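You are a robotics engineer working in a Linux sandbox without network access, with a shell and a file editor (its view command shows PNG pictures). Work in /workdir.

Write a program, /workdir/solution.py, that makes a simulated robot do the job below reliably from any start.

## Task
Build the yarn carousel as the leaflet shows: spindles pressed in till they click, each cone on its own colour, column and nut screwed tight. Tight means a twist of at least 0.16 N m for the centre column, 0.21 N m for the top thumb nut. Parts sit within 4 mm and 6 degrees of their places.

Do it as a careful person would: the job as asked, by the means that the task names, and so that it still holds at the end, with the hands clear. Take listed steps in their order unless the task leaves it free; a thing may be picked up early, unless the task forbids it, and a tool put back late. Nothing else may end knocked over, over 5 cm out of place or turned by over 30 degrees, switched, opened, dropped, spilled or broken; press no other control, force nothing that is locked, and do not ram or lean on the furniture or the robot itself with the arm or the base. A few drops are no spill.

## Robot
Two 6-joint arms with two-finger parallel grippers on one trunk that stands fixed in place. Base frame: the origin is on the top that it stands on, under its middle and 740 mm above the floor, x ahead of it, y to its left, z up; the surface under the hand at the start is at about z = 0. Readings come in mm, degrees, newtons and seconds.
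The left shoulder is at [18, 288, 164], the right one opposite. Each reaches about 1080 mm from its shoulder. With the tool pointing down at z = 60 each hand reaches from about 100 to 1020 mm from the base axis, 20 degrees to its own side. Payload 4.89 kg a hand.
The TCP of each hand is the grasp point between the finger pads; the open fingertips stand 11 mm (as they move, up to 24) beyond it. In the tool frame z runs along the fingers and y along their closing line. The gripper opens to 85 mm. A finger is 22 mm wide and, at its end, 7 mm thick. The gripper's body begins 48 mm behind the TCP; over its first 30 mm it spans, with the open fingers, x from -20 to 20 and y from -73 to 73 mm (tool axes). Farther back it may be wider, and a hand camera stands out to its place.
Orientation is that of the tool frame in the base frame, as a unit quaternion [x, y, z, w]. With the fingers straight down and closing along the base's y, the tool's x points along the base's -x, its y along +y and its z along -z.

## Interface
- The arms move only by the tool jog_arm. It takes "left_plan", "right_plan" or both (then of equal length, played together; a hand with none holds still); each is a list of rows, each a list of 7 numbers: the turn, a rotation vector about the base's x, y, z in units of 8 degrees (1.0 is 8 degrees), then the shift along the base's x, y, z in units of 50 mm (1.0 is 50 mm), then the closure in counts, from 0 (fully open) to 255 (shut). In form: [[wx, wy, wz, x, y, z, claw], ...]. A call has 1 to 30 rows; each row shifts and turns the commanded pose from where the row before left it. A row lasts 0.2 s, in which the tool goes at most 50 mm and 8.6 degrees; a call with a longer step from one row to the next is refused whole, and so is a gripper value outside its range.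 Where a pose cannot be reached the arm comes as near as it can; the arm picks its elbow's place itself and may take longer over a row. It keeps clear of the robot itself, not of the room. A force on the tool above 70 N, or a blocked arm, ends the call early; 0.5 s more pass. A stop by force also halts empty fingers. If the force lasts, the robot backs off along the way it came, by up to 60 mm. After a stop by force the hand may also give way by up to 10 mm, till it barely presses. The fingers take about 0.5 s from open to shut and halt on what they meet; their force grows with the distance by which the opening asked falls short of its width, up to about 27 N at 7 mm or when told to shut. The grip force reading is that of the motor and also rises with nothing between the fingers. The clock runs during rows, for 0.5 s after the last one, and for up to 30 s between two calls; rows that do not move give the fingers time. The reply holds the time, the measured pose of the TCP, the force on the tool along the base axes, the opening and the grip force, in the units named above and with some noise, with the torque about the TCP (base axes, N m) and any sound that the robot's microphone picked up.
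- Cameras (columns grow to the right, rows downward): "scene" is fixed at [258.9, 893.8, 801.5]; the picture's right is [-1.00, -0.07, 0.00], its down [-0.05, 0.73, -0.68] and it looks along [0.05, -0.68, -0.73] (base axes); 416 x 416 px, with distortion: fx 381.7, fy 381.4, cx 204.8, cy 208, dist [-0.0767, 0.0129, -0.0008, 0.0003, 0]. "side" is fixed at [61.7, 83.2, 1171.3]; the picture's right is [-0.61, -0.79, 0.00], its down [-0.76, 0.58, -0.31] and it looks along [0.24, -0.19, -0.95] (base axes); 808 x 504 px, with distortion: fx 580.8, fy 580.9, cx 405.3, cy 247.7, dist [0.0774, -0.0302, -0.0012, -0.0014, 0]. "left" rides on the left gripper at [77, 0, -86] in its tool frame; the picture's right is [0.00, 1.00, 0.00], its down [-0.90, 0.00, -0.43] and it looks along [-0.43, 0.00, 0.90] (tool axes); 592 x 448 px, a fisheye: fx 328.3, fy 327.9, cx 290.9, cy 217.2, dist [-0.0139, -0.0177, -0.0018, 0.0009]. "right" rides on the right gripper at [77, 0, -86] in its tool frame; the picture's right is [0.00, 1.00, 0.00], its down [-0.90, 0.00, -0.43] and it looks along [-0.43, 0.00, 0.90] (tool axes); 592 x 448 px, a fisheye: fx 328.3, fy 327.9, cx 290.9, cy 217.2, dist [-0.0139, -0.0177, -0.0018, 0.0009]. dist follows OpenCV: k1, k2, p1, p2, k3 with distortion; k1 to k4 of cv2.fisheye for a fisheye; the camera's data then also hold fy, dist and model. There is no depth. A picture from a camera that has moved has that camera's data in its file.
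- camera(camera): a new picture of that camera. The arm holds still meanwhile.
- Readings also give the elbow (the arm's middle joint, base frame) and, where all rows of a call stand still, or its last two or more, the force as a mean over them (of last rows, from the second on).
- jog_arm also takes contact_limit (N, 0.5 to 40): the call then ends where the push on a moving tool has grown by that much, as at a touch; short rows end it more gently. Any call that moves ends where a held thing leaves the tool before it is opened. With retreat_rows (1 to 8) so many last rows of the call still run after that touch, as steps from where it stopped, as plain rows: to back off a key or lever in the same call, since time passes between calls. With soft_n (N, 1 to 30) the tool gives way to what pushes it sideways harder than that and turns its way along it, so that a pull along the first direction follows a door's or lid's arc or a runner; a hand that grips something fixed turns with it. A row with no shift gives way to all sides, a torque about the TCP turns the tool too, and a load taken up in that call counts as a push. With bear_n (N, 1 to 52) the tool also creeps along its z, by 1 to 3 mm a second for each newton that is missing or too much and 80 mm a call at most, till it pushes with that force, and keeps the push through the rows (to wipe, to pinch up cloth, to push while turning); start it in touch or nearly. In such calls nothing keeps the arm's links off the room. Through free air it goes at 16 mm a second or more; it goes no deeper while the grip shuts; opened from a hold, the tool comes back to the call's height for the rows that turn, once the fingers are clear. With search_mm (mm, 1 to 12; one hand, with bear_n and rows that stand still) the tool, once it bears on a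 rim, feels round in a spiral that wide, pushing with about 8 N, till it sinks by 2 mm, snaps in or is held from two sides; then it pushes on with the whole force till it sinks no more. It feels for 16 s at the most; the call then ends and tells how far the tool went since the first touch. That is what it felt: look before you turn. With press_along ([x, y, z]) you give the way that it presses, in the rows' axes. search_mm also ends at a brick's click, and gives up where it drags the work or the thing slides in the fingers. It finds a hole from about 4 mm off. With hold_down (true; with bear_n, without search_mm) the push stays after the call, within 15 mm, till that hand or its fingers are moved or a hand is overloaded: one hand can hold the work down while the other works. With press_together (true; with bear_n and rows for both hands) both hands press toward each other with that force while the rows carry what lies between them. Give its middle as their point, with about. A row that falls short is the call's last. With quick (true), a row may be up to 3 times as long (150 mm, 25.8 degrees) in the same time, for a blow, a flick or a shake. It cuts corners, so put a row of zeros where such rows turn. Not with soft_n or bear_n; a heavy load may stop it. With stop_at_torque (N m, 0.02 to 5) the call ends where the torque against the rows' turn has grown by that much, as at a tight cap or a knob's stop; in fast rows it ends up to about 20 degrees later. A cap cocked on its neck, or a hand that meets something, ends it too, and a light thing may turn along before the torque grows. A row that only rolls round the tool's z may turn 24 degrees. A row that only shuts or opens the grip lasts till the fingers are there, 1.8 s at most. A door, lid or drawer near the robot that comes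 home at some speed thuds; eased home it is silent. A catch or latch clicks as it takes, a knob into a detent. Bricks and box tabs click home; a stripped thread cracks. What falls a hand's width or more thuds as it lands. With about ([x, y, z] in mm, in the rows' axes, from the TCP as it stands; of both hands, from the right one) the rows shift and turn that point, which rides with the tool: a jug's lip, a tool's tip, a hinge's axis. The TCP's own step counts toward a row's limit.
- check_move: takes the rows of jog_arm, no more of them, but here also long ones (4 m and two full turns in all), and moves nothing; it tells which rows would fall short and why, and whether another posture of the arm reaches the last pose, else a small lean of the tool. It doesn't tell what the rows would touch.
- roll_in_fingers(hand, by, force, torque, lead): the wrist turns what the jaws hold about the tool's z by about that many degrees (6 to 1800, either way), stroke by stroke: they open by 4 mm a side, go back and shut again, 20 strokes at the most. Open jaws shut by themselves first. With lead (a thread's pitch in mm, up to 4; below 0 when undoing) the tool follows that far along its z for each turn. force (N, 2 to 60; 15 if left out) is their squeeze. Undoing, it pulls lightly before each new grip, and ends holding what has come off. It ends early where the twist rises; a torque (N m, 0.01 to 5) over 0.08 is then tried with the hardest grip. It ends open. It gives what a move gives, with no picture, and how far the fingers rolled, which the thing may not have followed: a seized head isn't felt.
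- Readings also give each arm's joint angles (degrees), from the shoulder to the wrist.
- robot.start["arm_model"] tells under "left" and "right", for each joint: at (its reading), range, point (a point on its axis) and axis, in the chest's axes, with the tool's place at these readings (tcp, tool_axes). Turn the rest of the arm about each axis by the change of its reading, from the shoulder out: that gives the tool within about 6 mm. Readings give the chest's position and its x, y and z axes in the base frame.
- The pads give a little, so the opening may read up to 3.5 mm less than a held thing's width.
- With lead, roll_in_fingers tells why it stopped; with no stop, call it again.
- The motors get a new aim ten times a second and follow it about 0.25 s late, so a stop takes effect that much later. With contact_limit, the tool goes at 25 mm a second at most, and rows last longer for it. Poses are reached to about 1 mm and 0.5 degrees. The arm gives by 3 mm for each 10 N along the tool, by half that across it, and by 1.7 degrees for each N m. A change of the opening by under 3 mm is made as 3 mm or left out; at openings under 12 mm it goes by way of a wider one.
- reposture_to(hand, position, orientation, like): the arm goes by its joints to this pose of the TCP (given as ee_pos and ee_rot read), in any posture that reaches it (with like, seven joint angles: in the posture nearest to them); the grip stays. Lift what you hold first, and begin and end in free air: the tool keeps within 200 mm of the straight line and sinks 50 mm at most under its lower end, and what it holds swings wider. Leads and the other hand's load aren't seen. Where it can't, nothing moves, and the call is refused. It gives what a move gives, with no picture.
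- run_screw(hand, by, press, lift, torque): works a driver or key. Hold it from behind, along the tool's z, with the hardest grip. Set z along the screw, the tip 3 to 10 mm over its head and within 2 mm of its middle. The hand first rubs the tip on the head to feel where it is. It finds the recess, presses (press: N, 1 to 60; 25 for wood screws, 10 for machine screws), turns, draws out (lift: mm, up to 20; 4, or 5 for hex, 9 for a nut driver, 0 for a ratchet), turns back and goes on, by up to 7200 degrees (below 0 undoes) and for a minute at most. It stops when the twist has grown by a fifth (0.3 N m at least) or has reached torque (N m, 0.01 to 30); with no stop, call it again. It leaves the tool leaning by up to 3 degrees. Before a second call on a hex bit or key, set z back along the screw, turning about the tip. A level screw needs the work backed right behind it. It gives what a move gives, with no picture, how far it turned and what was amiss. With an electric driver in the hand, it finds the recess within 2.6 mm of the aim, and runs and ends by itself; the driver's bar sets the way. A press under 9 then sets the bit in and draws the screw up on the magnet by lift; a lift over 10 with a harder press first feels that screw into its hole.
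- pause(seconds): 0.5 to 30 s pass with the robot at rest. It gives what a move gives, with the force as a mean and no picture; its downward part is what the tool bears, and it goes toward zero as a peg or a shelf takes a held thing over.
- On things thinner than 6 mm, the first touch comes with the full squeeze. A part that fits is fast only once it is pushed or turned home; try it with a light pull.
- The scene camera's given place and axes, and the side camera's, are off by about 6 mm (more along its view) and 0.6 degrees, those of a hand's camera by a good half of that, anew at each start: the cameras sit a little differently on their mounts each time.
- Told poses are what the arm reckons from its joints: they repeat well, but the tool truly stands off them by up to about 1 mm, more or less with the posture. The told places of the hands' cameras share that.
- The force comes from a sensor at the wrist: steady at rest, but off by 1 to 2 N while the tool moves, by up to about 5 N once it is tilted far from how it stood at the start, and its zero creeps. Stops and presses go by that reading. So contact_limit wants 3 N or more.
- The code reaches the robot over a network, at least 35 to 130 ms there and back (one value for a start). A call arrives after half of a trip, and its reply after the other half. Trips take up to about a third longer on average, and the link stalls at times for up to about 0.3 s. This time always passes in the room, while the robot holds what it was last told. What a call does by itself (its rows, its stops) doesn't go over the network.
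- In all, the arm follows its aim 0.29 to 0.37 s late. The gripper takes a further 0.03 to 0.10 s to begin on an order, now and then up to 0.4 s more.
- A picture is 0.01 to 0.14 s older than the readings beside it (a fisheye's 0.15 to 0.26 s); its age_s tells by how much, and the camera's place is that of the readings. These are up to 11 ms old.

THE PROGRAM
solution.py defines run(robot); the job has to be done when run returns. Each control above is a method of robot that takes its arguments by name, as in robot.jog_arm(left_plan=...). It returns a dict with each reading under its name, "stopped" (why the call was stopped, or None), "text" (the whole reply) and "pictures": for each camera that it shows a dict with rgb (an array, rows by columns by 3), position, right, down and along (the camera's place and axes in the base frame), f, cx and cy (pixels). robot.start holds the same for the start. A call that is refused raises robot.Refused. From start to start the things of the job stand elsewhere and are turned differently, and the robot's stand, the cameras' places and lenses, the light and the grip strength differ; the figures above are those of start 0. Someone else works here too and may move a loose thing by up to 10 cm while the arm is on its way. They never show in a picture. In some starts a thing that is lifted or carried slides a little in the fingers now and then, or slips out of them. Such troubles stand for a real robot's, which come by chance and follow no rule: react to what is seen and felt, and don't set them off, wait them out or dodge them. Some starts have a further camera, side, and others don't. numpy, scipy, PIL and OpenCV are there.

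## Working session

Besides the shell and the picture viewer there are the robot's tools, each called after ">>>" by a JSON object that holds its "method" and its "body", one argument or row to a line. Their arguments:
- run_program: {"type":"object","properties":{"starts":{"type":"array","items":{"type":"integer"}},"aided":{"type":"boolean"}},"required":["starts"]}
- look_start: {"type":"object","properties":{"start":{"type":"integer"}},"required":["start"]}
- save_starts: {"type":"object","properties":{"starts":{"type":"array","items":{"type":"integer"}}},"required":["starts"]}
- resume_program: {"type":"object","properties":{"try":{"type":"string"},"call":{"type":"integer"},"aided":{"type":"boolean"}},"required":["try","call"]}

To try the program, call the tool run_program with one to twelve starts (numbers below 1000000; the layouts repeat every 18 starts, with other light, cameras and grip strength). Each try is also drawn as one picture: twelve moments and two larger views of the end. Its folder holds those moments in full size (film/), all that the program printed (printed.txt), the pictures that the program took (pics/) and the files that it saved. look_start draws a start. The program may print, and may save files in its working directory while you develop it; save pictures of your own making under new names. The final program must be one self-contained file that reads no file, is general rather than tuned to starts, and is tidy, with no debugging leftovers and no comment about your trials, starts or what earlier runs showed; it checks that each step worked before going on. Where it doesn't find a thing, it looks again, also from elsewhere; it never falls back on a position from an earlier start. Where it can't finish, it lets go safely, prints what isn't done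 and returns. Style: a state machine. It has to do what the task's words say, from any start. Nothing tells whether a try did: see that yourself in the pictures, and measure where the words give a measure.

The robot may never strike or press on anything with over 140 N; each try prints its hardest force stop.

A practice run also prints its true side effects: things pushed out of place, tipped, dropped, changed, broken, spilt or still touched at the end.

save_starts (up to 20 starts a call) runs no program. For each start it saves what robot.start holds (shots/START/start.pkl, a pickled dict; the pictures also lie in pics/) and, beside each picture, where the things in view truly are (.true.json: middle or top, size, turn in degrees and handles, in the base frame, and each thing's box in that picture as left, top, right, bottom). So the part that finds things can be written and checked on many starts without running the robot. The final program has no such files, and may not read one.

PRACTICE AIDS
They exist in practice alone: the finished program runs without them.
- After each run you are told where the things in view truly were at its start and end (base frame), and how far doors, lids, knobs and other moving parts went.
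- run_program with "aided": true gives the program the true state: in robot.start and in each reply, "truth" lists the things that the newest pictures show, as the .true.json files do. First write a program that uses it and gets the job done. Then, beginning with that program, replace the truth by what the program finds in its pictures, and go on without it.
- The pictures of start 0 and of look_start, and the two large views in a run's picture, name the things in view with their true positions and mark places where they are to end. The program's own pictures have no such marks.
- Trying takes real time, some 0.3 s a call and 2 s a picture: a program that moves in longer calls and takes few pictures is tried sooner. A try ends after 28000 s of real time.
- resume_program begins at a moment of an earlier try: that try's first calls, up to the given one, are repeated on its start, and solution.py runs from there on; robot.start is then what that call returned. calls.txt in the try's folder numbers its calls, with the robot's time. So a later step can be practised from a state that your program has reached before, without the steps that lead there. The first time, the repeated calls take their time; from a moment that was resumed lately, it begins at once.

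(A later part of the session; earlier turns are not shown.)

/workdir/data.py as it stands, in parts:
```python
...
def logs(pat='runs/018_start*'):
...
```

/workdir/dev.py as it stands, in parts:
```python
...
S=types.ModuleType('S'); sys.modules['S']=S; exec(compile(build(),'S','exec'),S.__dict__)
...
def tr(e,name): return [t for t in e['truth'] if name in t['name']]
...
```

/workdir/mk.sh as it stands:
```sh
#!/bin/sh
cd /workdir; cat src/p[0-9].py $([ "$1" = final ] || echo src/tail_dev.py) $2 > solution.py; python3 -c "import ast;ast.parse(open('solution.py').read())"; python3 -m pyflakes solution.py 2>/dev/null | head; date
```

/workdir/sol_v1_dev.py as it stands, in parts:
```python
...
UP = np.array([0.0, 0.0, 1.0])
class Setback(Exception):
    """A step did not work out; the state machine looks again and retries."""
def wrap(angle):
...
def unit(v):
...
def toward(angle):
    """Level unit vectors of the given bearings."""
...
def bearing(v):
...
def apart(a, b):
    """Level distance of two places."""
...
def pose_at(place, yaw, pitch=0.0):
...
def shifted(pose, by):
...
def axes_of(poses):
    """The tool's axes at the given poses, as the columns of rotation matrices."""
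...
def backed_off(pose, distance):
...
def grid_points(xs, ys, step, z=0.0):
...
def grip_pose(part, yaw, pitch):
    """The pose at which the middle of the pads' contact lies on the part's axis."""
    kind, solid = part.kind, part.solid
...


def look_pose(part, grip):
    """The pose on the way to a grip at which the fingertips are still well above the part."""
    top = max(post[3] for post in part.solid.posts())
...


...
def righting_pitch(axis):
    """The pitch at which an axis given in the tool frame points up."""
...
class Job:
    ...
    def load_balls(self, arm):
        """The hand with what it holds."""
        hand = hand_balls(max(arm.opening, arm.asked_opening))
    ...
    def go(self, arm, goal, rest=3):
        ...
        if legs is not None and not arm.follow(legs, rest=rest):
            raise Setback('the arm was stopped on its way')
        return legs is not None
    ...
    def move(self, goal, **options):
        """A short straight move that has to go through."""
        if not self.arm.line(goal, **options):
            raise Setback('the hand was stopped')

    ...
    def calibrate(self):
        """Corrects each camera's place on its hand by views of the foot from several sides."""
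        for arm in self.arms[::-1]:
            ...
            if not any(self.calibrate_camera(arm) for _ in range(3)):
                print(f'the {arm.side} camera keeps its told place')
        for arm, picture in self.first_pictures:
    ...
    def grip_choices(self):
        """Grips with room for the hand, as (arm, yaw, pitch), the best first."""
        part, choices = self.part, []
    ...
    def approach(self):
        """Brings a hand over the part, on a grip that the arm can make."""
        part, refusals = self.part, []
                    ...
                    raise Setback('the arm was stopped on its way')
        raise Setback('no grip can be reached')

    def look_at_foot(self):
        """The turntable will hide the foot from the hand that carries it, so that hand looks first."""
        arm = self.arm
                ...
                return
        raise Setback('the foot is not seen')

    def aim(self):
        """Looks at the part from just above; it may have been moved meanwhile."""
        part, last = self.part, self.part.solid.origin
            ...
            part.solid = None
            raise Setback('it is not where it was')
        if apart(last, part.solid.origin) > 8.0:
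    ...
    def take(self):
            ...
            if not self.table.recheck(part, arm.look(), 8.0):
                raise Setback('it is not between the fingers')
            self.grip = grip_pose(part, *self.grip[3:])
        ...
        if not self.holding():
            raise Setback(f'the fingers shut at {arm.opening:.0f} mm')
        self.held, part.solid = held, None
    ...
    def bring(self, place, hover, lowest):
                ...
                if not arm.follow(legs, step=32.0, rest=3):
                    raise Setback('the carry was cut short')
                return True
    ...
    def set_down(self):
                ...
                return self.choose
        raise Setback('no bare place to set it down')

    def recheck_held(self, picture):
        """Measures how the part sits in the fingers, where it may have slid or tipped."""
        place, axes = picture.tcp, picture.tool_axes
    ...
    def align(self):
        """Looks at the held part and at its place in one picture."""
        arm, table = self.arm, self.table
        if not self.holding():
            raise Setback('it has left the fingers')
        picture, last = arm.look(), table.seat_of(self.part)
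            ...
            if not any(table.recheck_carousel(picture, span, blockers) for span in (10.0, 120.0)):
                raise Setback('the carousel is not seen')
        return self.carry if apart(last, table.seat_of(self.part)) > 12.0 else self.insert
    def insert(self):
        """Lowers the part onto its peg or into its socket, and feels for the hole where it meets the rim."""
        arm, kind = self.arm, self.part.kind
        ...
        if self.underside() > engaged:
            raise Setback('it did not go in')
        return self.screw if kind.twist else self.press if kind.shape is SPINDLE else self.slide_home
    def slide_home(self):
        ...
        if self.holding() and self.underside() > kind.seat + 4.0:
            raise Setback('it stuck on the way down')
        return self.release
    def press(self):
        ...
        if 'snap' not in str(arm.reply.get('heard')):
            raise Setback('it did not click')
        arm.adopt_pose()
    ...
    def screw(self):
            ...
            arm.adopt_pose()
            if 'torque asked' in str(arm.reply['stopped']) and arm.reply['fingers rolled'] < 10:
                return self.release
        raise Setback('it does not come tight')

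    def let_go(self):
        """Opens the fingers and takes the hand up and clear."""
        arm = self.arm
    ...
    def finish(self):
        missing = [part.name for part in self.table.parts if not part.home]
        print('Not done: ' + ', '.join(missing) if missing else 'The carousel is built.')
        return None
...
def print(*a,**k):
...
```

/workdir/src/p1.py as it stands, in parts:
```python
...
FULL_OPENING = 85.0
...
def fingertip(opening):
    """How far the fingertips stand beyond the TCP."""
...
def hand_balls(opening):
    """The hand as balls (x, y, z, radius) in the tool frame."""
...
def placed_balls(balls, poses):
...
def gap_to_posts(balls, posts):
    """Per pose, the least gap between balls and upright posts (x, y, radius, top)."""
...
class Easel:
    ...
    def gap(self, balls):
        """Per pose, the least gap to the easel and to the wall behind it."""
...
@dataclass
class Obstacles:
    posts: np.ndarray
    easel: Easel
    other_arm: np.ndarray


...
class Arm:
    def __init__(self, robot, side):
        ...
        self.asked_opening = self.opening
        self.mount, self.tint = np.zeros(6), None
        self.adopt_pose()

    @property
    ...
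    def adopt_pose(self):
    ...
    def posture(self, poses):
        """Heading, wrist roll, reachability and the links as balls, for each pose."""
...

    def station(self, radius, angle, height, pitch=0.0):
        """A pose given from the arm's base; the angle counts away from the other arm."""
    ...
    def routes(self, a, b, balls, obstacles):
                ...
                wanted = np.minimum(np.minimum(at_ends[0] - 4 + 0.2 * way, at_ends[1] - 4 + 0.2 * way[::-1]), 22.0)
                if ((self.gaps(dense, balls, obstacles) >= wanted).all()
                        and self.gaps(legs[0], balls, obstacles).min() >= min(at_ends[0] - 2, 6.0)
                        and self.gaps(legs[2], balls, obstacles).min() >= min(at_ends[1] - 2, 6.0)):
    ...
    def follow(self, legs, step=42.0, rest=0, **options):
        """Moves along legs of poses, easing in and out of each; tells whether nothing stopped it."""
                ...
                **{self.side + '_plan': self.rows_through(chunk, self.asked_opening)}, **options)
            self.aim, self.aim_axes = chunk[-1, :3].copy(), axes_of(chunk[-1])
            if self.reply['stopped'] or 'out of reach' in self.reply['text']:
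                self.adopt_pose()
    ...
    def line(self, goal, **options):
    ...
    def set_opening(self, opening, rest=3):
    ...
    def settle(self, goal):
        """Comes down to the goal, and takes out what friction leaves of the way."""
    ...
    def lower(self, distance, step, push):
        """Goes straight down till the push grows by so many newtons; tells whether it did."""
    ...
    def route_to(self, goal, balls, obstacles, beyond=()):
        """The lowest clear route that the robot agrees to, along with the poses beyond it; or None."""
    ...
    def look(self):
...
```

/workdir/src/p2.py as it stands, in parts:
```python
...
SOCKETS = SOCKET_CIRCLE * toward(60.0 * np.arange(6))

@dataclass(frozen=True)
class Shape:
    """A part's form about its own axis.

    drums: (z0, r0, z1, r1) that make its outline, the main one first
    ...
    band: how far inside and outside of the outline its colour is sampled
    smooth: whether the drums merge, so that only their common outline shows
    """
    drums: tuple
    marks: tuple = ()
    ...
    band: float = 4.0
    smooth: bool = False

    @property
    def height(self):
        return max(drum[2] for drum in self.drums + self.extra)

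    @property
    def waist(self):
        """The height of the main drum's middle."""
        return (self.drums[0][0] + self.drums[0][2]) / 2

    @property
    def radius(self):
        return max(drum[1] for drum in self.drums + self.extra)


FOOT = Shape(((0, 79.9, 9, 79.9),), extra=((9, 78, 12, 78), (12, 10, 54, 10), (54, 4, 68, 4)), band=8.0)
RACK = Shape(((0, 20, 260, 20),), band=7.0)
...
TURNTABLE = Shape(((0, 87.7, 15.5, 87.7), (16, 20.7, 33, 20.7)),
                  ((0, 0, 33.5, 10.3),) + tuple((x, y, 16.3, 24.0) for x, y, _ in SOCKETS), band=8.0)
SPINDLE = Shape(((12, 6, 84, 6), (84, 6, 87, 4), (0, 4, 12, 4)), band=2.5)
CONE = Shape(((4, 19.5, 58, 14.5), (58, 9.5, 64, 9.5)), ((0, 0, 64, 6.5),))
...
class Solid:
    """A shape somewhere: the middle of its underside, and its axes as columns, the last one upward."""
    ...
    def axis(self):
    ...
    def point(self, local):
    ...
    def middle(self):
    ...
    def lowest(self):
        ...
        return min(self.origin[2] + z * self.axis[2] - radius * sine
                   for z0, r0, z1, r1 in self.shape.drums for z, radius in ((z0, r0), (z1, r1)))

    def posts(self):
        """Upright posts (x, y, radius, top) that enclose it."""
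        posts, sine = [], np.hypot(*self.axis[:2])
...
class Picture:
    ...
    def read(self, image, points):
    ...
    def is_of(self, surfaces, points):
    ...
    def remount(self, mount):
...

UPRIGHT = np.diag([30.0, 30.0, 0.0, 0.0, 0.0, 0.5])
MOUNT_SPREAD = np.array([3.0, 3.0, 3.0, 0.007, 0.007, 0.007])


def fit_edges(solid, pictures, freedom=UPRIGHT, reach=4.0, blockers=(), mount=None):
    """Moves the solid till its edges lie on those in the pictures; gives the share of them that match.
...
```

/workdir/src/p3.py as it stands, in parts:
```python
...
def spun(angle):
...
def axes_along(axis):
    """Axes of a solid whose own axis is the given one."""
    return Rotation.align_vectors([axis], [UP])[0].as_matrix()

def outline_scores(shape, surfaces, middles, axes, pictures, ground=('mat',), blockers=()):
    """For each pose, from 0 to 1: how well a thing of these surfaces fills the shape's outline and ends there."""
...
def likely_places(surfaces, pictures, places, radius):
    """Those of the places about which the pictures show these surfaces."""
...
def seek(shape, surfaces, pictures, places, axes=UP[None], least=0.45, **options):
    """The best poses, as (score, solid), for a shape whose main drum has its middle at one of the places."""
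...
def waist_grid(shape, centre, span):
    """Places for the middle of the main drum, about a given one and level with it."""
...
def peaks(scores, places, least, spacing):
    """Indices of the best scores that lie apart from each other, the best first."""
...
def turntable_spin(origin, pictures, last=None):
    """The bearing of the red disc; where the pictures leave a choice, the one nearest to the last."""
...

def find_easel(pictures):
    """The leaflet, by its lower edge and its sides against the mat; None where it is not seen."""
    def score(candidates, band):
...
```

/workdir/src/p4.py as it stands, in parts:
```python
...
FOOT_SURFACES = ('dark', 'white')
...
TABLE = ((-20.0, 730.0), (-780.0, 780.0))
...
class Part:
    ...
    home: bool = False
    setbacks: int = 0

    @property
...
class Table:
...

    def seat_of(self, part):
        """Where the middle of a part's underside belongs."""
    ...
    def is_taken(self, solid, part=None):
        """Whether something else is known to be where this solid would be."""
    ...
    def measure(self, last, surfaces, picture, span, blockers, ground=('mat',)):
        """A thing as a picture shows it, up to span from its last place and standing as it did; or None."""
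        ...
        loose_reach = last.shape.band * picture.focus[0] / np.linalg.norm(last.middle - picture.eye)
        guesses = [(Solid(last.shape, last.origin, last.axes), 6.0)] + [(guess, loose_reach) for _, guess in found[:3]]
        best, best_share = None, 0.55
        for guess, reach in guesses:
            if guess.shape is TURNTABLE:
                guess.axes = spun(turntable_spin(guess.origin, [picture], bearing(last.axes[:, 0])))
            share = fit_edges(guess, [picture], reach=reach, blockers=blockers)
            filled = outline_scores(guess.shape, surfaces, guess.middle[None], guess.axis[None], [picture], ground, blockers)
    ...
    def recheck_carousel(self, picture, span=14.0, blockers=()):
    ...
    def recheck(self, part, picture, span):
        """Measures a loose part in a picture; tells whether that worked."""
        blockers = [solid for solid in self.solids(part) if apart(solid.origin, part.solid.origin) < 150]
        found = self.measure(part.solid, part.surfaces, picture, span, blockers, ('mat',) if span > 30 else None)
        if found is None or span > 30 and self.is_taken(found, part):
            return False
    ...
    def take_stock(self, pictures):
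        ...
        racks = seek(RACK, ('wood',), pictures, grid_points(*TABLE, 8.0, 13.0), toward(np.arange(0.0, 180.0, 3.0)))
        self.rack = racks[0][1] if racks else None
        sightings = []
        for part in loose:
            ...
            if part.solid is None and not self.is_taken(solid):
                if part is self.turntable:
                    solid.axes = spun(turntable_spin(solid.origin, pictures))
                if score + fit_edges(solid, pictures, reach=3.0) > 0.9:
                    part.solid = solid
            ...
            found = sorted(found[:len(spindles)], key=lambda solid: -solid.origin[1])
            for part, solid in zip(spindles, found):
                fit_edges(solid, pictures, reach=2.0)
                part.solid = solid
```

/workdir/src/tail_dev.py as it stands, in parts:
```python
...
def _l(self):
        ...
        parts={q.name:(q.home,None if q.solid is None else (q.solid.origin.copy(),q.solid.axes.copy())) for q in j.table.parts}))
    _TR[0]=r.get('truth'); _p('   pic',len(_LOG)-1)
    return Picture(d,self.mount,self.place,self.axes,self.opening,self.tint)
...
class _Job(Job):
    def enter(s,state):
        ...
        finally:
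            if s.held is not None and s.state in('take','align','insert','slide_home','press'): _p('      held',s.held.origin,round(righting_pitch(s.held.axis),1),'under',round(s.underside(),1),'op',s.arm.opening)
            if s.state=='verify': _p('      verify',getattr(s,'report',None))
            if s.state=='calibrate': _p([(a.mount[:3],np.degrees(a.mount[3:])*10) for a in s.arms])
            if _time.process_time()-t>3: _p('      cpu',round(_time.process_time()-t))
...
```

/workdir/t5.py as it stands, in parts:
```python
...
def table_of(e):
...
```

View /workdir/v/a.png

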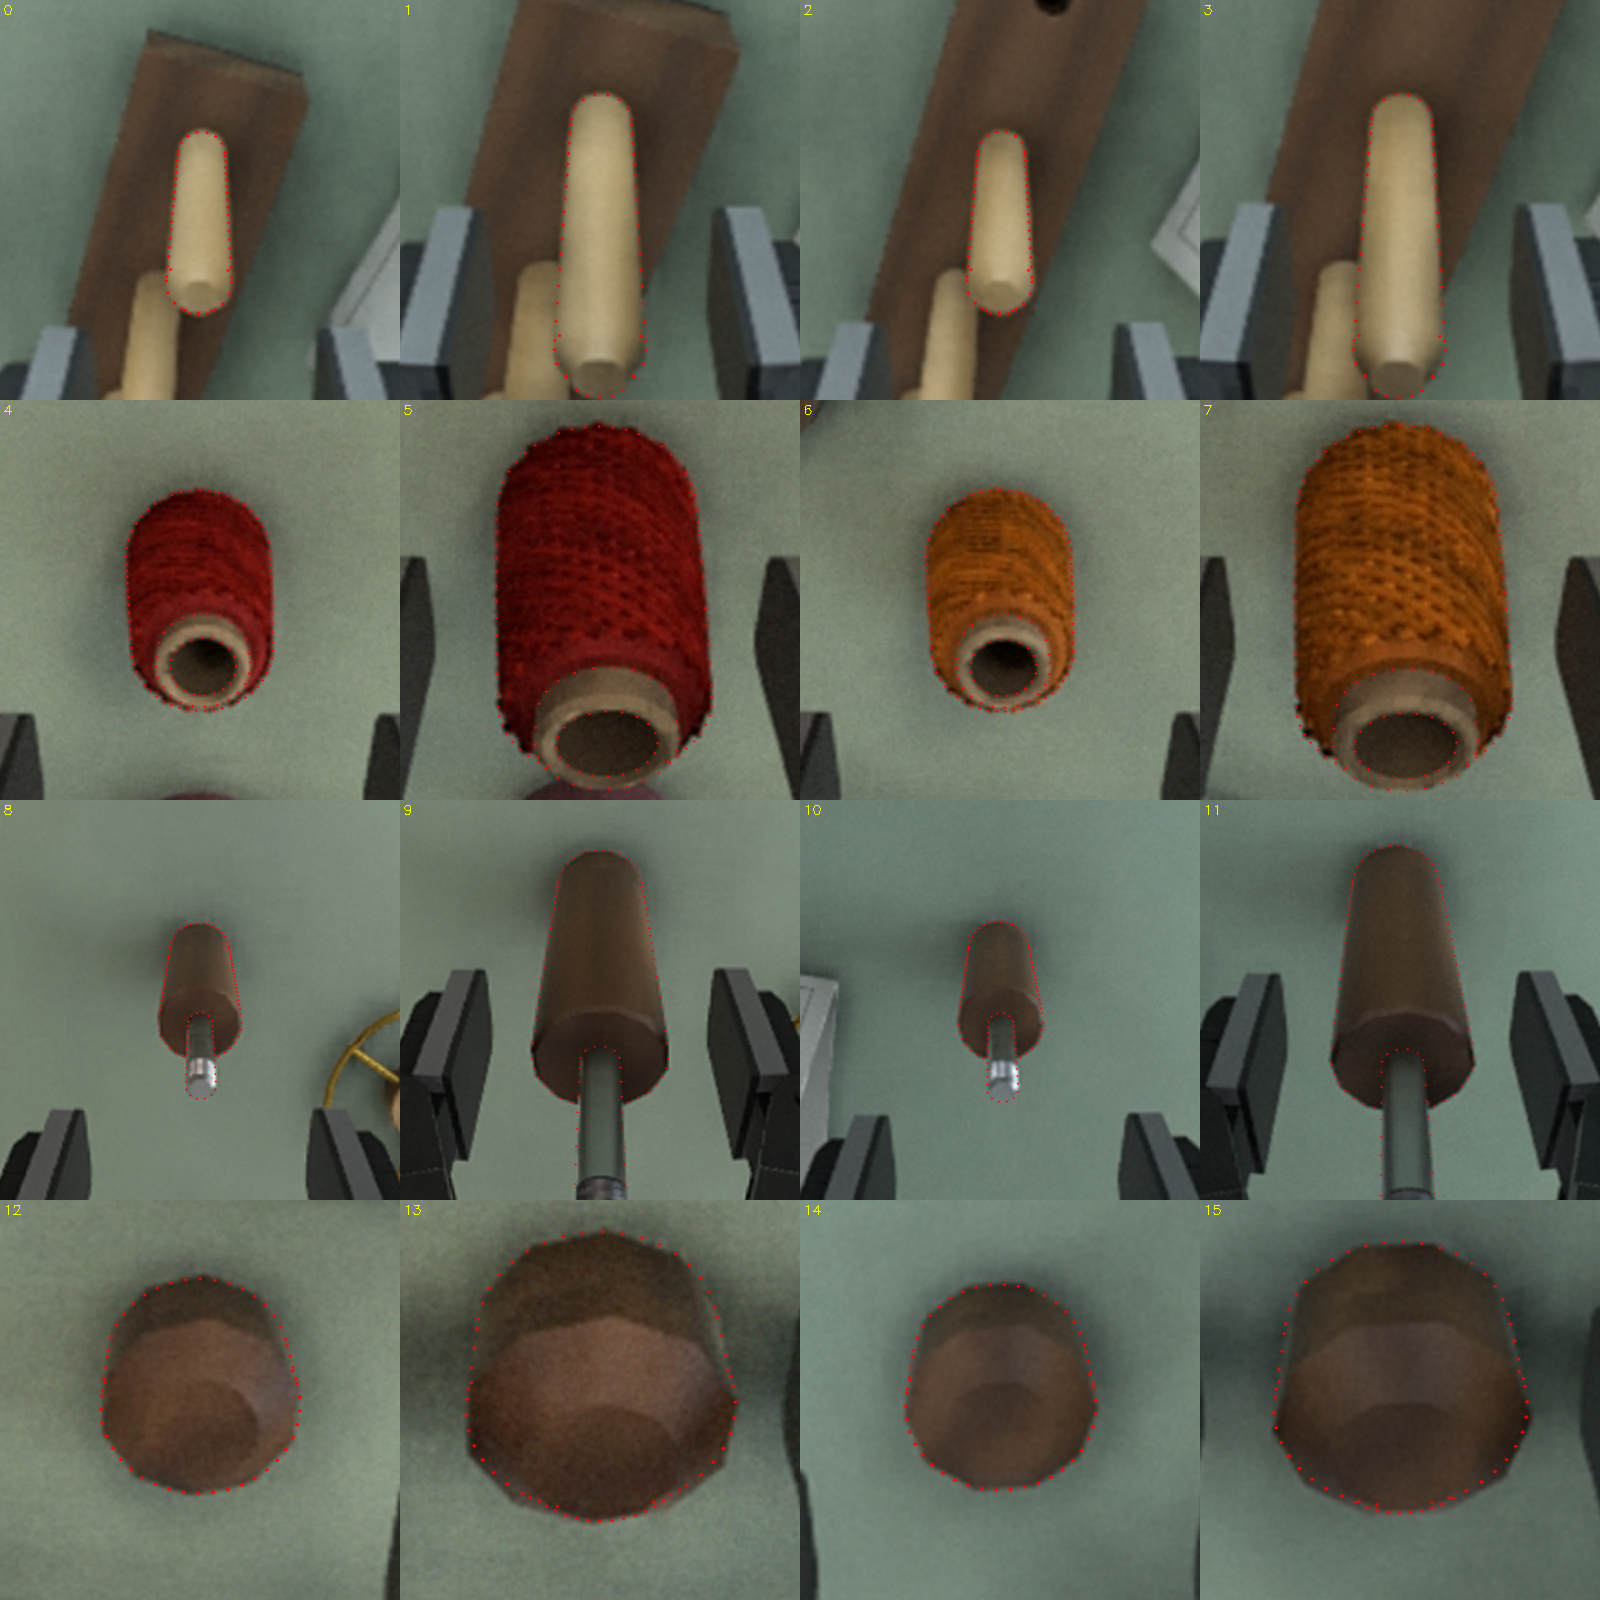

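```bash
cd /workdir; for s in 24 25 26; do ls -l --time-style=full-iso runs/020_start$s | awk '{print $7,$9,$5}' | tr '\n' ' '; echo; ls -l --time-style=full-iso runs/020_start$s/pics | sed -n '2p;$p' | awk '{print $7,$9}'; done; du -sh runs; df -h . | tail -1; tail -5 runs/020_start25/calls.txt | cut -c1-200; grep -v "pic \|choose\| aim \|carry\|release" runs/020_start26/trace.txt | grep -A12 "take felt\|take thumb" | cut -c1-220 | head -50
```

```text
   00:00:00.000000000 calls.txt 2963 12:21:56.252349450 film 4096 00:00:00.000000000 film.png 1166760 12:21:44.532348956 log.pkl 13842981 12:21:44.388257323 pics 4096 12:21:44.520348955 printed.txt 251 12:16:54.264535611 solution.py 72026 12:21:44.520348955 trace.txt 6743 
00:00:00.000000000 000_left.json
00:00:00.000000000 183_right.png
   00:00:00.000000000 calls.txt 10360 12:46:06.256410609 film 4096 00:00:00.000000000 film.png 1070865 12:45:21.240408710 log.pkl 39636295 12:45:20.983421960 pics 12288 12:45:21.192408708 printed.txt 23 12:16:55.841721309 solution.py 72026 12:45:21.192408708 trace.txt 31666 
00:00:00.000000000 000_left.json
00:00:00.000000000 571_right.png
   00:00:00.000000000 calls.txt 10212 12:46:46.176412293 film 4096 00:00:00.000000000 film.png 1035081 12:46:05.632410583 log.pkl 36947053 12:46:05.373005750 pics 12288 12:46:05.584410581 printed.txt 23 12:16:53.548336683 solution.py 72026 12:46:05.584410581 trace.txt 30346 
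00:00:00.000000000 000_left.json
00:00:00.000000000 565_left.png
566M	runs
/dev/vda        252G  2.1G   80G   3% /
513 1175.8 s roll_in_fingers
514 1187.7 s roll_in_fingers
515 1189.3 s jog_arm
516 1191.6 s jog_arm
517 1191.7 s camera
452 take felt pad right [199.9 -95.3  62.2  45.    0. ]
      454 right 897.9 [200.2, -95.1, 24.4] F [0.0, 0.1, -0.1] op 63.2 [8.0] 
      held [-0.2  0.  24.4] -0.4 under 29.7 op 41.6
459 align felt pad right [382.8 132.1 232.4  50.   -0.4]
      held [-0.5 -0.  24.2] 0.4 under 207.4 op 41.6
460 insert felt pad right [382.8 132.1 232.4  50.   -0.4]
      464 right 913.1 [384.5, 131.8, 205.7] F [-0.7, 1.1, 0.6] op 41.6 [5.0] stopped in row 9 (right hand): the force on the tool changed by as much as was asked; the commanded pose now lies on the row's line, as far alo
      465 right 917.8 [383.4, 132.1, 180.3] F [0.5, 0.1, 1.0] op 41.6 [6.0, 4.0, [0, 0, -1]] the right tool went since the first touch: [-0.9, 0.5, -25.7] / stopped in row 10 (right hand): it sank and bears again, or is 
      held [-0.5 -0.  24.2] 0.4 under 156.2 op 41.6
465 slide_home felt pad right [383.4 132.1 180.3  50.2   0.2]
      466 right 919.5 [383.4, 132.1, 180.3] F [0.3, 0.4, 1.3] op 41.6 [5.0] stopped in row 5 (right hand): the force on the tool changed by as much as was asked; the commanded pose now lies on the row's line, as far alon
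      held [-0.5 -0.  24.2] 0.4 under 156.2 op 41.6
468 verify felt pad right [383.4 132.1 216.   50.2   0.2]
--
474 take thumb nut left [396.1 -17.1  69.2 -90.  -30. ]
      476 left 939.2 [395.4, 4.5, 28.1] F [1.7, 0.0, 0.4] op 52.4 [8.0] 
      held [-6.9  0.  28.5] -30.2 under 30.5 op 31.3
479 set_down thumb nut left [395.5   6.   58.7 -90.  -30. ]
      484 left 949.7 [366.4, -66.2, 28.4] F [0.9, 0.2, 0.7] op 31.3 [4.0] stopped in row 8 (left hand): the force on the tool changed by as much as was asked; the commanded pose now lies on the row's line, as far along a
486 approach thumb nut left [366.4 -66.2  69.  -40.3 -30.3]
489 take thumb nut left [360.  -60.   72.3 -45.    0. ]
      491 left 961.6 [359.2, -61.4, 26.4] F [1.1, 0.7, 1.2] op 53.1 [8.0] 
      held [-0.4  0.  26.4] -0.2 under 29.8 op 31.5
496 align thumb nut left [384.9 131.7 234.4 -20.   -0.2]
      held [-0.1 -0.2 26.3] -0.1 under 208.3 op 31.5
497 insert thumb nut left [384.9 131.7 234.4 -20.   -0.2]
      501 left 976.7 [382.8, 132.2, 208.1] F [2.2, 0.8, 1.5] op 31.5 [5.0] stopped in row 9 (left hand): the force on the tool changed by as much as was asked; the commanded pose now lies on the row's line, as far along 
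      502 left 982.2 [384.7, 132.2, 205.6] F [-0.1, -0.5, 1.3] op 31.3 [6.0, 4.0, [0, 0, -1]] the left tool went since the first touch: [1.4, -0.3, -2.5] / stopped in row 10 (left hand): it sank and bears again, or is he
      held [-0.1 -0.2 26.3] -0.1 under 179.3 op 31.3
502 screw thumb nut left [384.7 132.2 205.6 -19.8  -0.8]
      503 left 983.8 [384.7, 132.1, 205.6] F [0.8, 0.4, 1.3] op 31.3 [4.0] stopped in row 5 (left hand): the force on the tool changed by as much as was asked; the commanded pose now lies on the row's line, as far along 
      504 left 1050.0 [383.4, 132.0, 203.0] F [0.6, 0.3, 0.6] op 47.1 [1440, 20, 0.32, 1.25] fingers rolled: 1050.0 / strokes: 7
      505 left 1114.0 [383.4, 132.4, 200.1] F [0.3, 0.6, 1.4] op 47.1 [1440, 20, 0.32, 1.25] fingers rolled: 910.0 / strokes: 6
```

```bash
cd /workdir && ls v | head -50; cat > t6.py <<'E'
from t5 import *
L=logs('runs/020_start26')[26]
best=None
for e in L:
    pic=PP(e); w=(pic.surfaces==1).mean()
    if best is None or w>best[0]: best=(w,e)
e=best[1]; print(best[0],e['tag'],e['part'])
cv2.imwrite('v/a.png',cv2.resize(e['pic']['rgb'][:,:,::-1],None,fx=2,fy=2,interpolation=cv2.INTER_CUBIC))
E
python3 t6.py
```

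```text
a.png
b.png
0.39753634773166024 first_survey None
```

```bash
cd /workdir && cat > ed.py <<'E'
def sub(p,*pairs):
    p='/workdir/src/'+p; s=open(p).read()
    for a,b in zip(pairs[::2],pairs[1::2]):
        assert s.count(a)==1,(s.count(a),a)
        s=s.replace(a,b)
    open(p,'w').write(s)
def cut(p,a,b,new):
    p='/workdir/src/'+p; s=open(p).read()
    assert s.count(a)==1,(s.count(a),a)
    i=s.index(a); j=len(s) if b is None else s.index(b,i+1)
    open(p,'w').write(s[:i]+new+s[j:])
E
cp -r src src_v1; python3 - <<'E'
from ed import *
sub('p1.py',
'''class Obstacles:
    posts: np.ndarray
''','''class Obstacles:
    """What an arm keeps clear of; strays are the loose parts, as wide as they may have been shifted."""
    posts: np.ndarray
    strays: np.ndarray
''',
'''                if ((self.gaps(dense, balls, obstacles) >= wanted).all()
''','''                if (gap_to_posts(placed_balls(balls, dense), obstacles.strays).min() >= 8.0
                        and (self.gaps(dense, balls, obstacles) >= wanted).all()
''',
'''        self.mount, self.tint = np.zeros(6), None
''','''        self.mount, self.tint = np.zeros(6), None
        self.sounds = ''
''',
'''            self.aim, self.aim_axes = chunk[-1, :3].copy(), axes_of(chunk[-1])
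''','''            self.sounds += str(self.reply.get('heard', ''))
            self.aim, self.aim_axes = chunk[-1, :3].copy(), axes_of(chunk[-1])
''',
'''    def station(self''','''    def heading_to(self, place):
        """The yaw at which the wrist is not rolled, over a place."""
        return self.posture(pose_at(place, 0.0)[None])[0][0]

    def station(self''',
'''    @property
    def force(self):
        return np.array(self.reply[self.side + '_wrist_force'], float)
''','''    @property
    def clicked(self):
        """Whether the last thing heard of a push fit is its click."""
        return self.sounds.rfind('snap') > self.sounds.rfind('pop')
''')
cut('p2.py','SPINDLE = Shape','\n\n@dataclass\nclass Solid','''SPINDLE = Shape(((12.5, 6, 82.7, 6), (82.7, 6, 87, 3.8), (1, 4, 12.5, 4)), extra=((0, 3, 1, 4),), band=2.5, smooth=True)
CONE = Shape(((5.5, 19.5, 57.5, 14.5), (58.5, 9.25, 64, 9.25)), ((0, 0, 64, 6.5),), ((0, 12, 5.5, 12),), rests=(90, -5.5))
COLUMN = Shape(((0.7, 13.6, 84.4, 13.6), (85, 4, 127, 4)))
GUIDE = Shape(((1, 20, 15, 20),), ((0, 0, 15.5, 4.7),), ((5, 55, 11, 55),), rests=(90, 81))
PAD = Shape(((1, 24, 15, 24),), ((0, 0, 15.5, 4.5),))
NUT = Shape(((0, 16.1, 16.8, 16.1), (16.8, 16.1, 25, 9)), smooth=True, rests=(90, 0, -41, -90))
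''')
sub('p2.py','''    smooth: whether the drums merge, so that only their common outline shows
''','''    smooth: whether the drums merge, so that only their common outline shows
    rests: the slopes of its axis at which it can come to rest after a fall
''','''    smooth: bool = False
''','''    smooth: bool = False
    rests: tuple = (90, 0)
''',
'''for z0, r0, z1, r1 in self.shape.drums for z, radius in ((z0, r0), (z1, r1)))''',
'''for z0, r0, z1, r1 in self.shape.drums + self.shape.extra for z, radius in ((z0, r0), (z1, r1)))''',
'''    def posts(self):
        """Upright posts''','''    @property
    def top(self):
        return max(post[3] for post in self.posts())

    def copy(self):
        return Solid(self.shape, self.origin, self.axes)

    def flipped(self):
        """The same solid, end for end about the middle of its main drum."""
        return Solid(self.shape, 2 * self.middle - self.origin, self.axes * [1, -1, -1])

    def posts(self):
        """Upright posts''',
'''UPRIGHT = np.diag([30.0, 30.0, 0.0, 0.0, 0.0, 0.5])
''','''SLIDING = np.diag([30.0, 30.0, 0.0, 0.0, 0.0, 0.5])
TUMBLING = np.diag([30.0, 30.0, 3.0, 0.2, 0.2, 0.5])
''','freedom=UPRIGHT','freedom=SLIDING',
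"20.7)),\n                  ((0, 0, 33.5, 10.3),) + tuple((x, y, 16.3, 24.0) for x, y, _ in SOCKETS), band=8.0)",
"20.7)),\n                  ((0, 0, 33.5, 10.3),) + tuple((x, y, 16.3, 24.0) for x, y, _ in SOCKETS), band=8.0, rests=(90,))")
sub('p3.py','''def find_easel(''','''def spoke_spin(origin, pictures):
    """The bearing of one of the yarn guide's three spokes."""
    angles = np.arange(0.0, 120.0, 1.0)
    points = origin + 8 * UP + np.arange(27.0, 47.0)[:, None, None, None] * toward(angles + [[0.0], [120.0], [240.0]])
    votes = sum(picture.is_of(('yellow', 'orange', 'wood'), points).sum((0, 1)) for picture in pictures)
    return angles[ndimage.uniform_filter1d(votes.astype(float), 5, mode='wrap').argmax()]


def find_spin(solid, pictures, last=None):
    """Turns a solid that is not the same all round to where the pictures show its marks."""
    if solid.shape is TURNTABLE:
        solid.axes = spun(turntable_spin(solid.origin, pictures, last))
    elif solid.shape is GUIDE and solid.axis[2] > 0.998:
        solid.axes = spun(spoke_spin(solid.origin, pictures))


def seek_fallen(shape, surfaces, pictures, grounds, slopes, **options):
    """The best poses, as (score, solid), for a shape that rests with its middle over one of the ground points."""
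    z0, r0, z1, _ = shape.drums[0]
    step = np.degrees(1.6 * shape.band / max((z1 - z0) / 2, r0))
    found = []
    for slope in np.radians(slopes):
        count = int(360 * np.cos(slope) / step) + 1
        axes = np.cos(slope) * toward(np.arange(count) * 360.0 / count) + np.sin(slope) * UP
        resting = Solid(shape, np.zeros(3), axes_along(axes[0]))
        places = likely_places(surfaces, pictures, grounds + (resting.middle[2] - resting.lowest) * UP, r0)
        found += seek(shape, surfaces, pictures, places, axes, 0.3, **options)[:3]
    return found


def find_easel(''',
'''    return Rotation.align_vectors([axis], [UP])[0].as_matrix()''',
'''    hinge = unit(np.cross(UP, axis) + [1e-7, 0.0, 0.0])
    return Rotation.from_rotvec(np.arccos(np.clip(axis[2], -1, 1)) * hinge).as_matrix()''')
sub('p4.py','''    setbacks: int = 0
''','',
'''        guesses = [(Solid(last.shape, last.origin, last.axes), 6.0)] +''','''        guesses = [(last.copy(), 6.0)] +''',
'''            if guess.shape is TURNTABLE:
                guess.axes = spun(turntable_spin(guess.origin, [picture], bearing(last.axes[:, 0])))
''','''            find_spin(guess, [picture], bearing(last.axes[:, 0]))
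''',
'''                if part is self.turntable:
                    solid.axes = spun(turntable_spin(solid.origin, pictures))
''','''                find_spin(solid, pictures)
''',
'''        blockers = [solid for solid in self.solids(part) if apart(solid.origin, part.solid.origin) < 150]
        found = self.measure(part.solid, part.surfaces, picture, span, blockers, ('mat',) if span > 30 else None)
''','''        blockers = self.blockers(part, part.solid.origin)
        found = self.measure(part.solid, part.surfaces, picture, span, blockers, ('mat',) if span > 30 else None)
''',
'''    def seat_of(self, part):''','''    def strays(self):
        posts = [post for part in self.parts if part.solid is not None and not part.home for post in part.solid.posts()]
        return np.reshape(posts, (-1, 4)) + [0.0, 0.0, 100.0, 0.0]

    def blockers(self, part, place):
        """The things about a place that may hide some of a part."""
        solids = self.solids(part) + [solid for solid in (self.foot, self.rack) if solid is not None]
        return [solid for solid in solids if apart(solid.middle, place) < 200]

    def seat_of(self, part):''',
'''        self.rack = racks[0][1] if racks else None
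''','''        self.rack = Solid(RACK, racks[0][1].origin - 8.0 * UP, racks[0][1].axes) if racks else None
''',
'''            for part, solid in zip(spindles, found):
                fit_edges(solid, pictures, reach=2.0)
                part.solid = solid
''','''            for part, solid in zip(spindles[::-1], found[::-1]):
                fit_edges(solid, pictures, reach=2.0, blockers=[self.rack])
                part.solid = solid

    def bare(self, places, margin):
        """Those of the places on the mat that no known thing stands on."""
        posts = self.posts()
        for x, y, radius, _ in posts:
            places = places[np.hypot(places[:, 0] - x, places[:, 1] - y) > radius + margin]
        return places[self.easel.gap(np.c_[places, np.zeros(len(places))][:, None]) > margin]

    def leads(self, part):
        """Places at which the pictures of the whole table may show a fallen part, the likeliest first."""
        shape = part.shape
        grounds = self.bare(grid_points(*TABLE, 0.9 * shape.band), 3.0)
        found = sorted(seek_fallen(shape, part.surfaces, self.pictures, grounds, shape.rests), key=lambda item: -item[0])
        middles = np.reshape([solid.middle for _, solid in found], (-1, 3))
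        return [middles[i] * [1, 1, 0] for i in peaks(np.array([score for score, _ in found]), middles, 0.4, 80.0)[:3]]

    def study(self, part, pictures, centre):
        """A fallen part as pictures from several sides show it about a place, however it lies; or None."""
        shape, blockers = part.shape, self.blockers(part, centre)
        about = grid_points(centre[0] + [-130.0, 130.0], centre[1] + [-130.0, 130.0], 0.9 * shape.band)
        found = seek_fallen(shape, part.surfaces, pictures, self.bare(about, -4.0), shape.rests, blockers=blockers)
        deck = about[np.hypot(*(about - self.foot.origin)[:, :2].T) < 88.0] + (36.0 if self.turntable.home else 12.0) * UP
        found += seek_fallen(shape, part.surfaces, pictures, deck, shape.rests, ground=None, blockers=blockers)
        guesses = [solid for _, solid in sorted(found, key=lambda item: -item[0]) if not self.is_taken(solid)][:8]
        guesses += [solid.flipped() for solid in guesses if abs(solid.axis[2]) < 0.5]
        guesses += [Solid(shape, self.seat_of(part) + rise * UP) for rise in (0.0, 5.0)]
        best, best_merit = None, 1.1
        for guess in guesses:
            find_spin(guess, pictures)
            share = fit_edges(guess, pictures, TUMBLING, 5.0, blockers)
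            merit = share + outline_scores(shape, part.surfaces, guess.middle[None], guess.axis[None], pictures, None, blockers)[0]
            if merit > best_merit:
                best, best_merit = guess, merit
        return best

    def is_seated(self, part, picture):
        """Whether a picture shows a part where it belongs."""
        self.recheck_carousel(picture)
        guess = part.solid.copy()
        share = fit_edges(guess, [picture], np.diag([0.5, 0.5, 3.0, 0.01, 0.01, 0.0]), blockers=self.blockers(part, guess.origin))
        return share > 0.55 and np.linalg.norm(guess.origin - part.solid.origin) < 3.0
''')
E
cat > src/p5.py <<'E'


# ---------------------------------------------------------------------------------------------
# Grips
# ---------------------------------------------------------------------------------------------

FINGER_HALF_WIDTH = 11.0
LEAST_GAP = 3.0
LEAN_LIMITS = (-63.0, 50.0)


def grip_pose(part, yaw, pitch):
    """The pose at which the middle of the pads' contact lies on the part's axis."""
    kind, solid = part.kind, part.solid
    if solid.upright:
        contact, depth = solid.point([0, 0, kind.pinch + kind.bite]), kind.bite
    else:
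        contact = solid.point([0, 0, np.clip(kind.pinch, solid.shape.waist, solid.shape.waist + 10.0)])
        contact = contact + max(18.0 - solid.shape.waist, 0.0) * solid.axis * (abs(solid.axis[2]) < 0.3)
        depth = float(np.clip(contact[2] - solid.lowest - 1.5, 3.0, 12.0))
    lean, side = np.radians(max(abs(pitch), 0.01)), 1.0 if pitch < 0 else -1.0
    inset = (min(depth / np.tan(lean), 2 * FINGER_HALF_WIDTH * np.cos(lean)) - depth * np.tan(lean)) / 2
    corner = contact - depth * UP + side * inset * toward(yaw)
    axes = axes_of(pose_at(corner, yaw, pitch))
    return pose_at(corner + axes @ [side * FINGER_HALF_WIDTH, 0.0, -fingertip(kind.width)], yaw, pitch)


def look_pose(part, grip):
    """The pose on the way to a grip at which the fingertips are still well above the part."""
    lean = np.radians(grip[4])
    return backed_off(grip, (part.solid.top + 25.0 - grip[2]) / np.cos(lean) + fingertip(part.kind.width))


def approach_opening(part):
    return min(part.kind.width + 22.0, FULL_OPENING)


def in_tool(solid, place, axes):
    return Solid(solid.shape, (solid.origin - place) @ axes, axes.T @ solid.axes)


def in_room(held, place, axes):
    return Solid(held.shape, place + axes @ held.origin, axes @ held.axes)


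def resting_pitch(axis):
    """For a part's axis in the tool frame: the pitch to set it down at, and whether it then stands."""
    righting = float(np.degrees(np.arctan2(-axis[0], -axis[2])))
    for turn in (0.0, -90.0, 90.0):
        if LEAN_LIMITS[0] < wrap(righting + turn) < LEAN_LIMITS[1]:
            return wrap(righting + turn), turn == 0.0
    return None, False


def putting_pose(held, place, yaw):
    """The pose at which the held part rests on the place: upright if the hand can lean so far."""
    pose = pose_at(np.zeros(3), yaw, resting_pitch(held.axis)[0] or 0.0)
    solid = in_room(held, pose[:3], axes_of(pose))
    return shifted(pose, np.subtract(place, solid.origin if solid.upright else [*solid.middle[:2], solid.lowest]))


# ---------------------------------------------------------------------------------------------
# The job, as a state machine: each state is a method that returns the next one
# ---------------------------------------------------------------------------------------------

SURVEY_STATIONS = ((300, 25), (470, 5), (480, -28), (330, -45), (300, -80))
SURVEY_HEIGHT, PARKING = 390.0, (380, 15, 400.0)
HOVER = 25.0
MOST_SETBACKS = 12


class Job:
    def __init__(self, robot):
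        self.robot = robot
        self.arms = [Arm(robot, 'left'), Arm(robot, 'right')]
        self.table = Table(self.arms)
        self.arm = self.arms[0]
        self.part = self.held = self.grip = None
        self.first_pictures, self.leads = [], []
        self.yaw = 0.0
        self.surveys = self.setbacks = 0

    def run(self):
        state = self.rise
        while state is not None:
            try:
                state = self.enter(state)
            except (Setback, self.robot.Refused) as setback:
                print(f'{self.part.name if self.part else "getting ready"}: {setback}')
                self.setbacks += 1
                state = self.recover if self.setbacks < MOST_SETBACKS + 6 else self.report

    def enter(self, state):
        return state()

    # ----- helpers -----

    def other(self, arm):
        return self.arms[arm is self.arms[0]]

    def obstacles(self, arm, without=None, parked=True):
        other = self.other(arm)
        return Obstacles(self.table.posts(without), self.table.strays(), self.table.easel,
                         other.balls(other.station(*PARKING) if parked else other.pose))

    def load_balls(self, arm):
        """The hand with what it holds."""
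        hand = hand_balls(max(arm.opening, arm.asked_opening))
        return hand if self.held is None or arm is not self.arm else np.vstack([hand, self.held.balls()])

    def go(self, arm, goal, rest=3):
        """Takes an arm to a pose in free air; tells whether there was a way."""
        balls, obstacles = self.load_balls(arm), self.obstacles(arm, parked=False)
        legs = arm.route_to(goal, balls, obstacles) if arm.gaps(goal[None], balls, obstacles)[0] > 8.0 else None
        if legs is not None and not arm.follow(legs, rest=rest):
            raise Setback('the arm was stopped on its way')
        return legs is not None

    def park(self, arm):
        goal = arm.station(*PARKING)
        if np.linalg.norm(arm.place - goal[:3]) > 20.0 and not self.go(arm, goal, rest=0):
            arm.line(shifted(arm.pose, 60.0 * UP))
            if not self.go(arm, goal, rest=0):
                raise Setback(f'no way to park the {arm.side} arm')

    def take_over(self, arm):
        self.park(self.other(arm))
        self.arm = arm

    def holding(self):
        return self.held is not None and self.arm.opening > max(self.arm.asked_opening + 1.1, 4.0)

    def move(self, goal, **options):
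        """A short straight move that has to go through."""
        if not self.arm.line(goal, **options):
            raise Setback('the hand was stopped')

    def held_solid(self):
        return in_room(self.held, self.arm.place, self.arm.axes)

    def underside(self):
        return self.held_solid().origin[2]

    def survey_pictures(self):
        pictures = []
        for arm in self.arms:
            self.take_over(arm)
            arm.asked_opening = FULL_OPENING
            for radius, angle in SURVEY_STATIONS:
                shift = 11.0 * (self.surveys % 3)
                if self.go(arm, arm.station(radius - shift, angle + shift, SURVEY_HEIGHT - 2 * shift, -25.0)):
                    pictures.append((arm, arm.look()))
            tints = [picture.tint for owner, picture in pictures if owner is arm]
            arm.tint = np.median(tints, 0) if tints else arm.tint
        self.surveys += 1
        return pictures

    def views_of(self, place):
        """Pictures of a place, from above and from the sides that an arm can get to."""
        pictures = []
        for arm in sorted(self.arms, key=lambda arm: abs(apart(place, arm.base) - 400.0) + 80.0 * (arm is not self.arm)):
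            self.take_over(arm)
            arm.asked_opening = FULL_OPENING
            for turn, pitch in ((-100, 15), (0, -25), (0, 20), (100, 15), (155, 10)):
                sight = pose_at(place, arm.heading_to(place) + turn + 9.0 * (self.setbacks % 3 - 1), pitch)
                if any(self.go(arm, backed_off(sight, distance)) for distance in (175.0, 240.0, 310.0)):
                    pictures.append(arm.look())
            if len(pictures) >= 3:
                break
        return pictures

    # ----- getting to know the table -----

    def rise(self):
        for arm in self.arms:
            arm.line(pose_at([*arm.place[:2], PARKING[2]], arm.pose[3]))
        self.park(self.arms[0])
        return self.first_survey

    def first_survey(self):
        self.first_pictures = self.survey_pictures()
        self.table.take_stock([picture for _, picture in self.first_pictures])
        if self.table.foot is None or self.table.easel is None:
            raise Setback('the foot or the leaflet is not seen')
        return self.calibrate

    def calibrate(self):
        """Corrects each camera's place on its hand by views of the foot from several sides."""
        for arm in self.arms[::-1]:
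            self.take_over(arm)
            if not any(self.calibrate_camera(arm) for _ in range(3)):
                print(f'the {arm.side} camera keeps its told place')
        for arm, picture in self.first_pictures:
            picture.remount(arm.mount)
        foot = self.table.foot
        self.table.take_stock([picture for _, picture in self.first_pictures])
        self.table.foot = foot
        return self.choose

    def calibrate_camera(self, arm):
        foot, pictures = self.table.foot, []
        heading = arm.heading_to(foot.origin)
        for turn, height, pitch in ((0, 150, -20), (0, 250, 0), (-85, 145, 0), (85, 145, 0)):
            last = foot.origin
            if any(self.go(arm, pose_at(last + (height + more) * UP, heading + turn, pitch)) for more in (0, 40, 80)):
                pictures.append(arm.look())
                found = seek(FOOT, FOOT_SURFACES, pictures[-1:], waist_grid(FOOT, foot.middle, 130.0))
                if found and apart(found[0][1].origin, last) > 20.0:
                    foot.origin = found[0][1].origin
                    return False
        mount, guess = arm.mount.copy(), foot.copy()
        fit_edges(guess, pictures, reach=16.0, mount=mount)
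        if len(pictures) < 3 or fit_edges(guess, pictures, mount=mount) < 0.75:
            return False
        arm.mount, foot.origin = mount, guess.origin
        return True

    def survey(self):
        """Looks over the whole table anew, for a part that is not where it was thought to be."""
        table, foot = self.table, self.table.foot
        table.take_stock([picture for _, picture in self.survey_pictures()])
        table.foot = table.foot or foot
        if table.parts[0].home and not any(table.recheck_carousel(picture, 120.0) for picture in self.views_of(foot.origin)[:2]):
            raise Setback('the carousel is not seen')
        if self.part.solid is None:
            self.leads = table.leads(self.part) + [table.foot.origin]
            return self.search
        return self.choose

    def search(self):
        """Looks closely, from several sides, at the places where a fallen part may lie."""
        part, table = self.part, self.table
        while self.leads and part.solid is None:
            place = self.leads.pop(0)
            found = table.study(part, self.views_of(place), place)
            if found is not None and apart(found.middle, place) > 45.0:
                found = table.study(part, self.views_of(found.middle * [1, 1, 0]), found.middle)
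            part.solid = found
        self.leads = []
        if part.solid is None:
            raise Setback('it is not seen')
        if part.shape not in (SPINDLE, COLUMN, NUT) and np.linalg.norm(part.solid.origin - table.seat_of(part)) < 3.0:
            part.home = part.solid.axis[2] > 0.996
        return self.choose

    # ----- taking a part -----

    def choose(self):
        part = next((part for part in self.table.parts if not part.home), None)
        if part is not self.part:
            self.part, self.setbacks = part, 0
        if part is None or self.setbacks > MOST_SETBACKS:
            return self.withdraw
        return self.approach if part.solid is not None else self.search if self.leads else self.survey

    def grip_choices(self):
        """Grips with room for the hand, as (arm, yaw, pitch), the best first."""
        part, choices = self.part, []
        balls = np.vstack([hand_balls(approach_opening(part)), hand_balls(part.kind.width)[7:]])
        if part.solid.upright:
            turns = itertools.product(np.arange(0.0, 360.0, 15.0), (0.0, -15.0, -30.0, -45.0))
        else:
            step = 15.0 if part.solid.axis[2] < -0.95 else 180.0
            turns = itertools.product(bearing(part.solid.axis) + np.arange(0.0, 360.0, step), np.arange(-60.0, 46.0, 7.5))
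        turns = list(turns)
        grips = np.array([grip_pose(part, *turn) for turn in turns])
        looks = np.array([look_pose(part, grip) for grip in grips])
        rests = [resting_pitch(part.solid.axis @ axes) for axes in axes_of(grips)]
        awkward = np.array([np.inf if pitch is None else 0.02 * pitch ** 2 + max(pitch - 10.0, 0.0) + 200.0 * (not stands)
                            for pitch, stands in rests])
        for arm in self.arms:
            obstacles = self.obstacles(arm, part)
            gaps = np.min([arm.gaps(poses, balls, obstacles) for poses in (grips, (grips + looks) / 2, looks)], 0)
            costs = (1.6 * np.abs(grips[:, 4]) + awkward + 3.0 * np.maximum(18.0 - gaps, 0.0) * (grips[:, 2] > -50)
                     + 0.06 * np.abs(arm.posture(grips)[1]) + 0.03 * apart(part.solid.origin, arm.base)
                     + 4.0 * (arm is not self.arm))
            choices += [(costs[i], arm, *turns[i]) for i in np.flatnonzero((gaps >= LEAST_GAP) & np.isfinite(costs))]
        return [choice[1:] for choice in sorted(choices, key=lambda choice: choice[0])]

    def approach(self):
        """Brings a hand over the part, on a grip that the arm can make."""
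        part, refusals = self.part, []
        for arm, yaw, pitch in self.grip_choices():
            if refusals.count((arm, pitch)) < 4:
                self.take_over(arm)
                if part is self.table.turntable and not refusals:
                    self.look_at_foot()
                self.grip = grip_pose(part, yaw, pitch)
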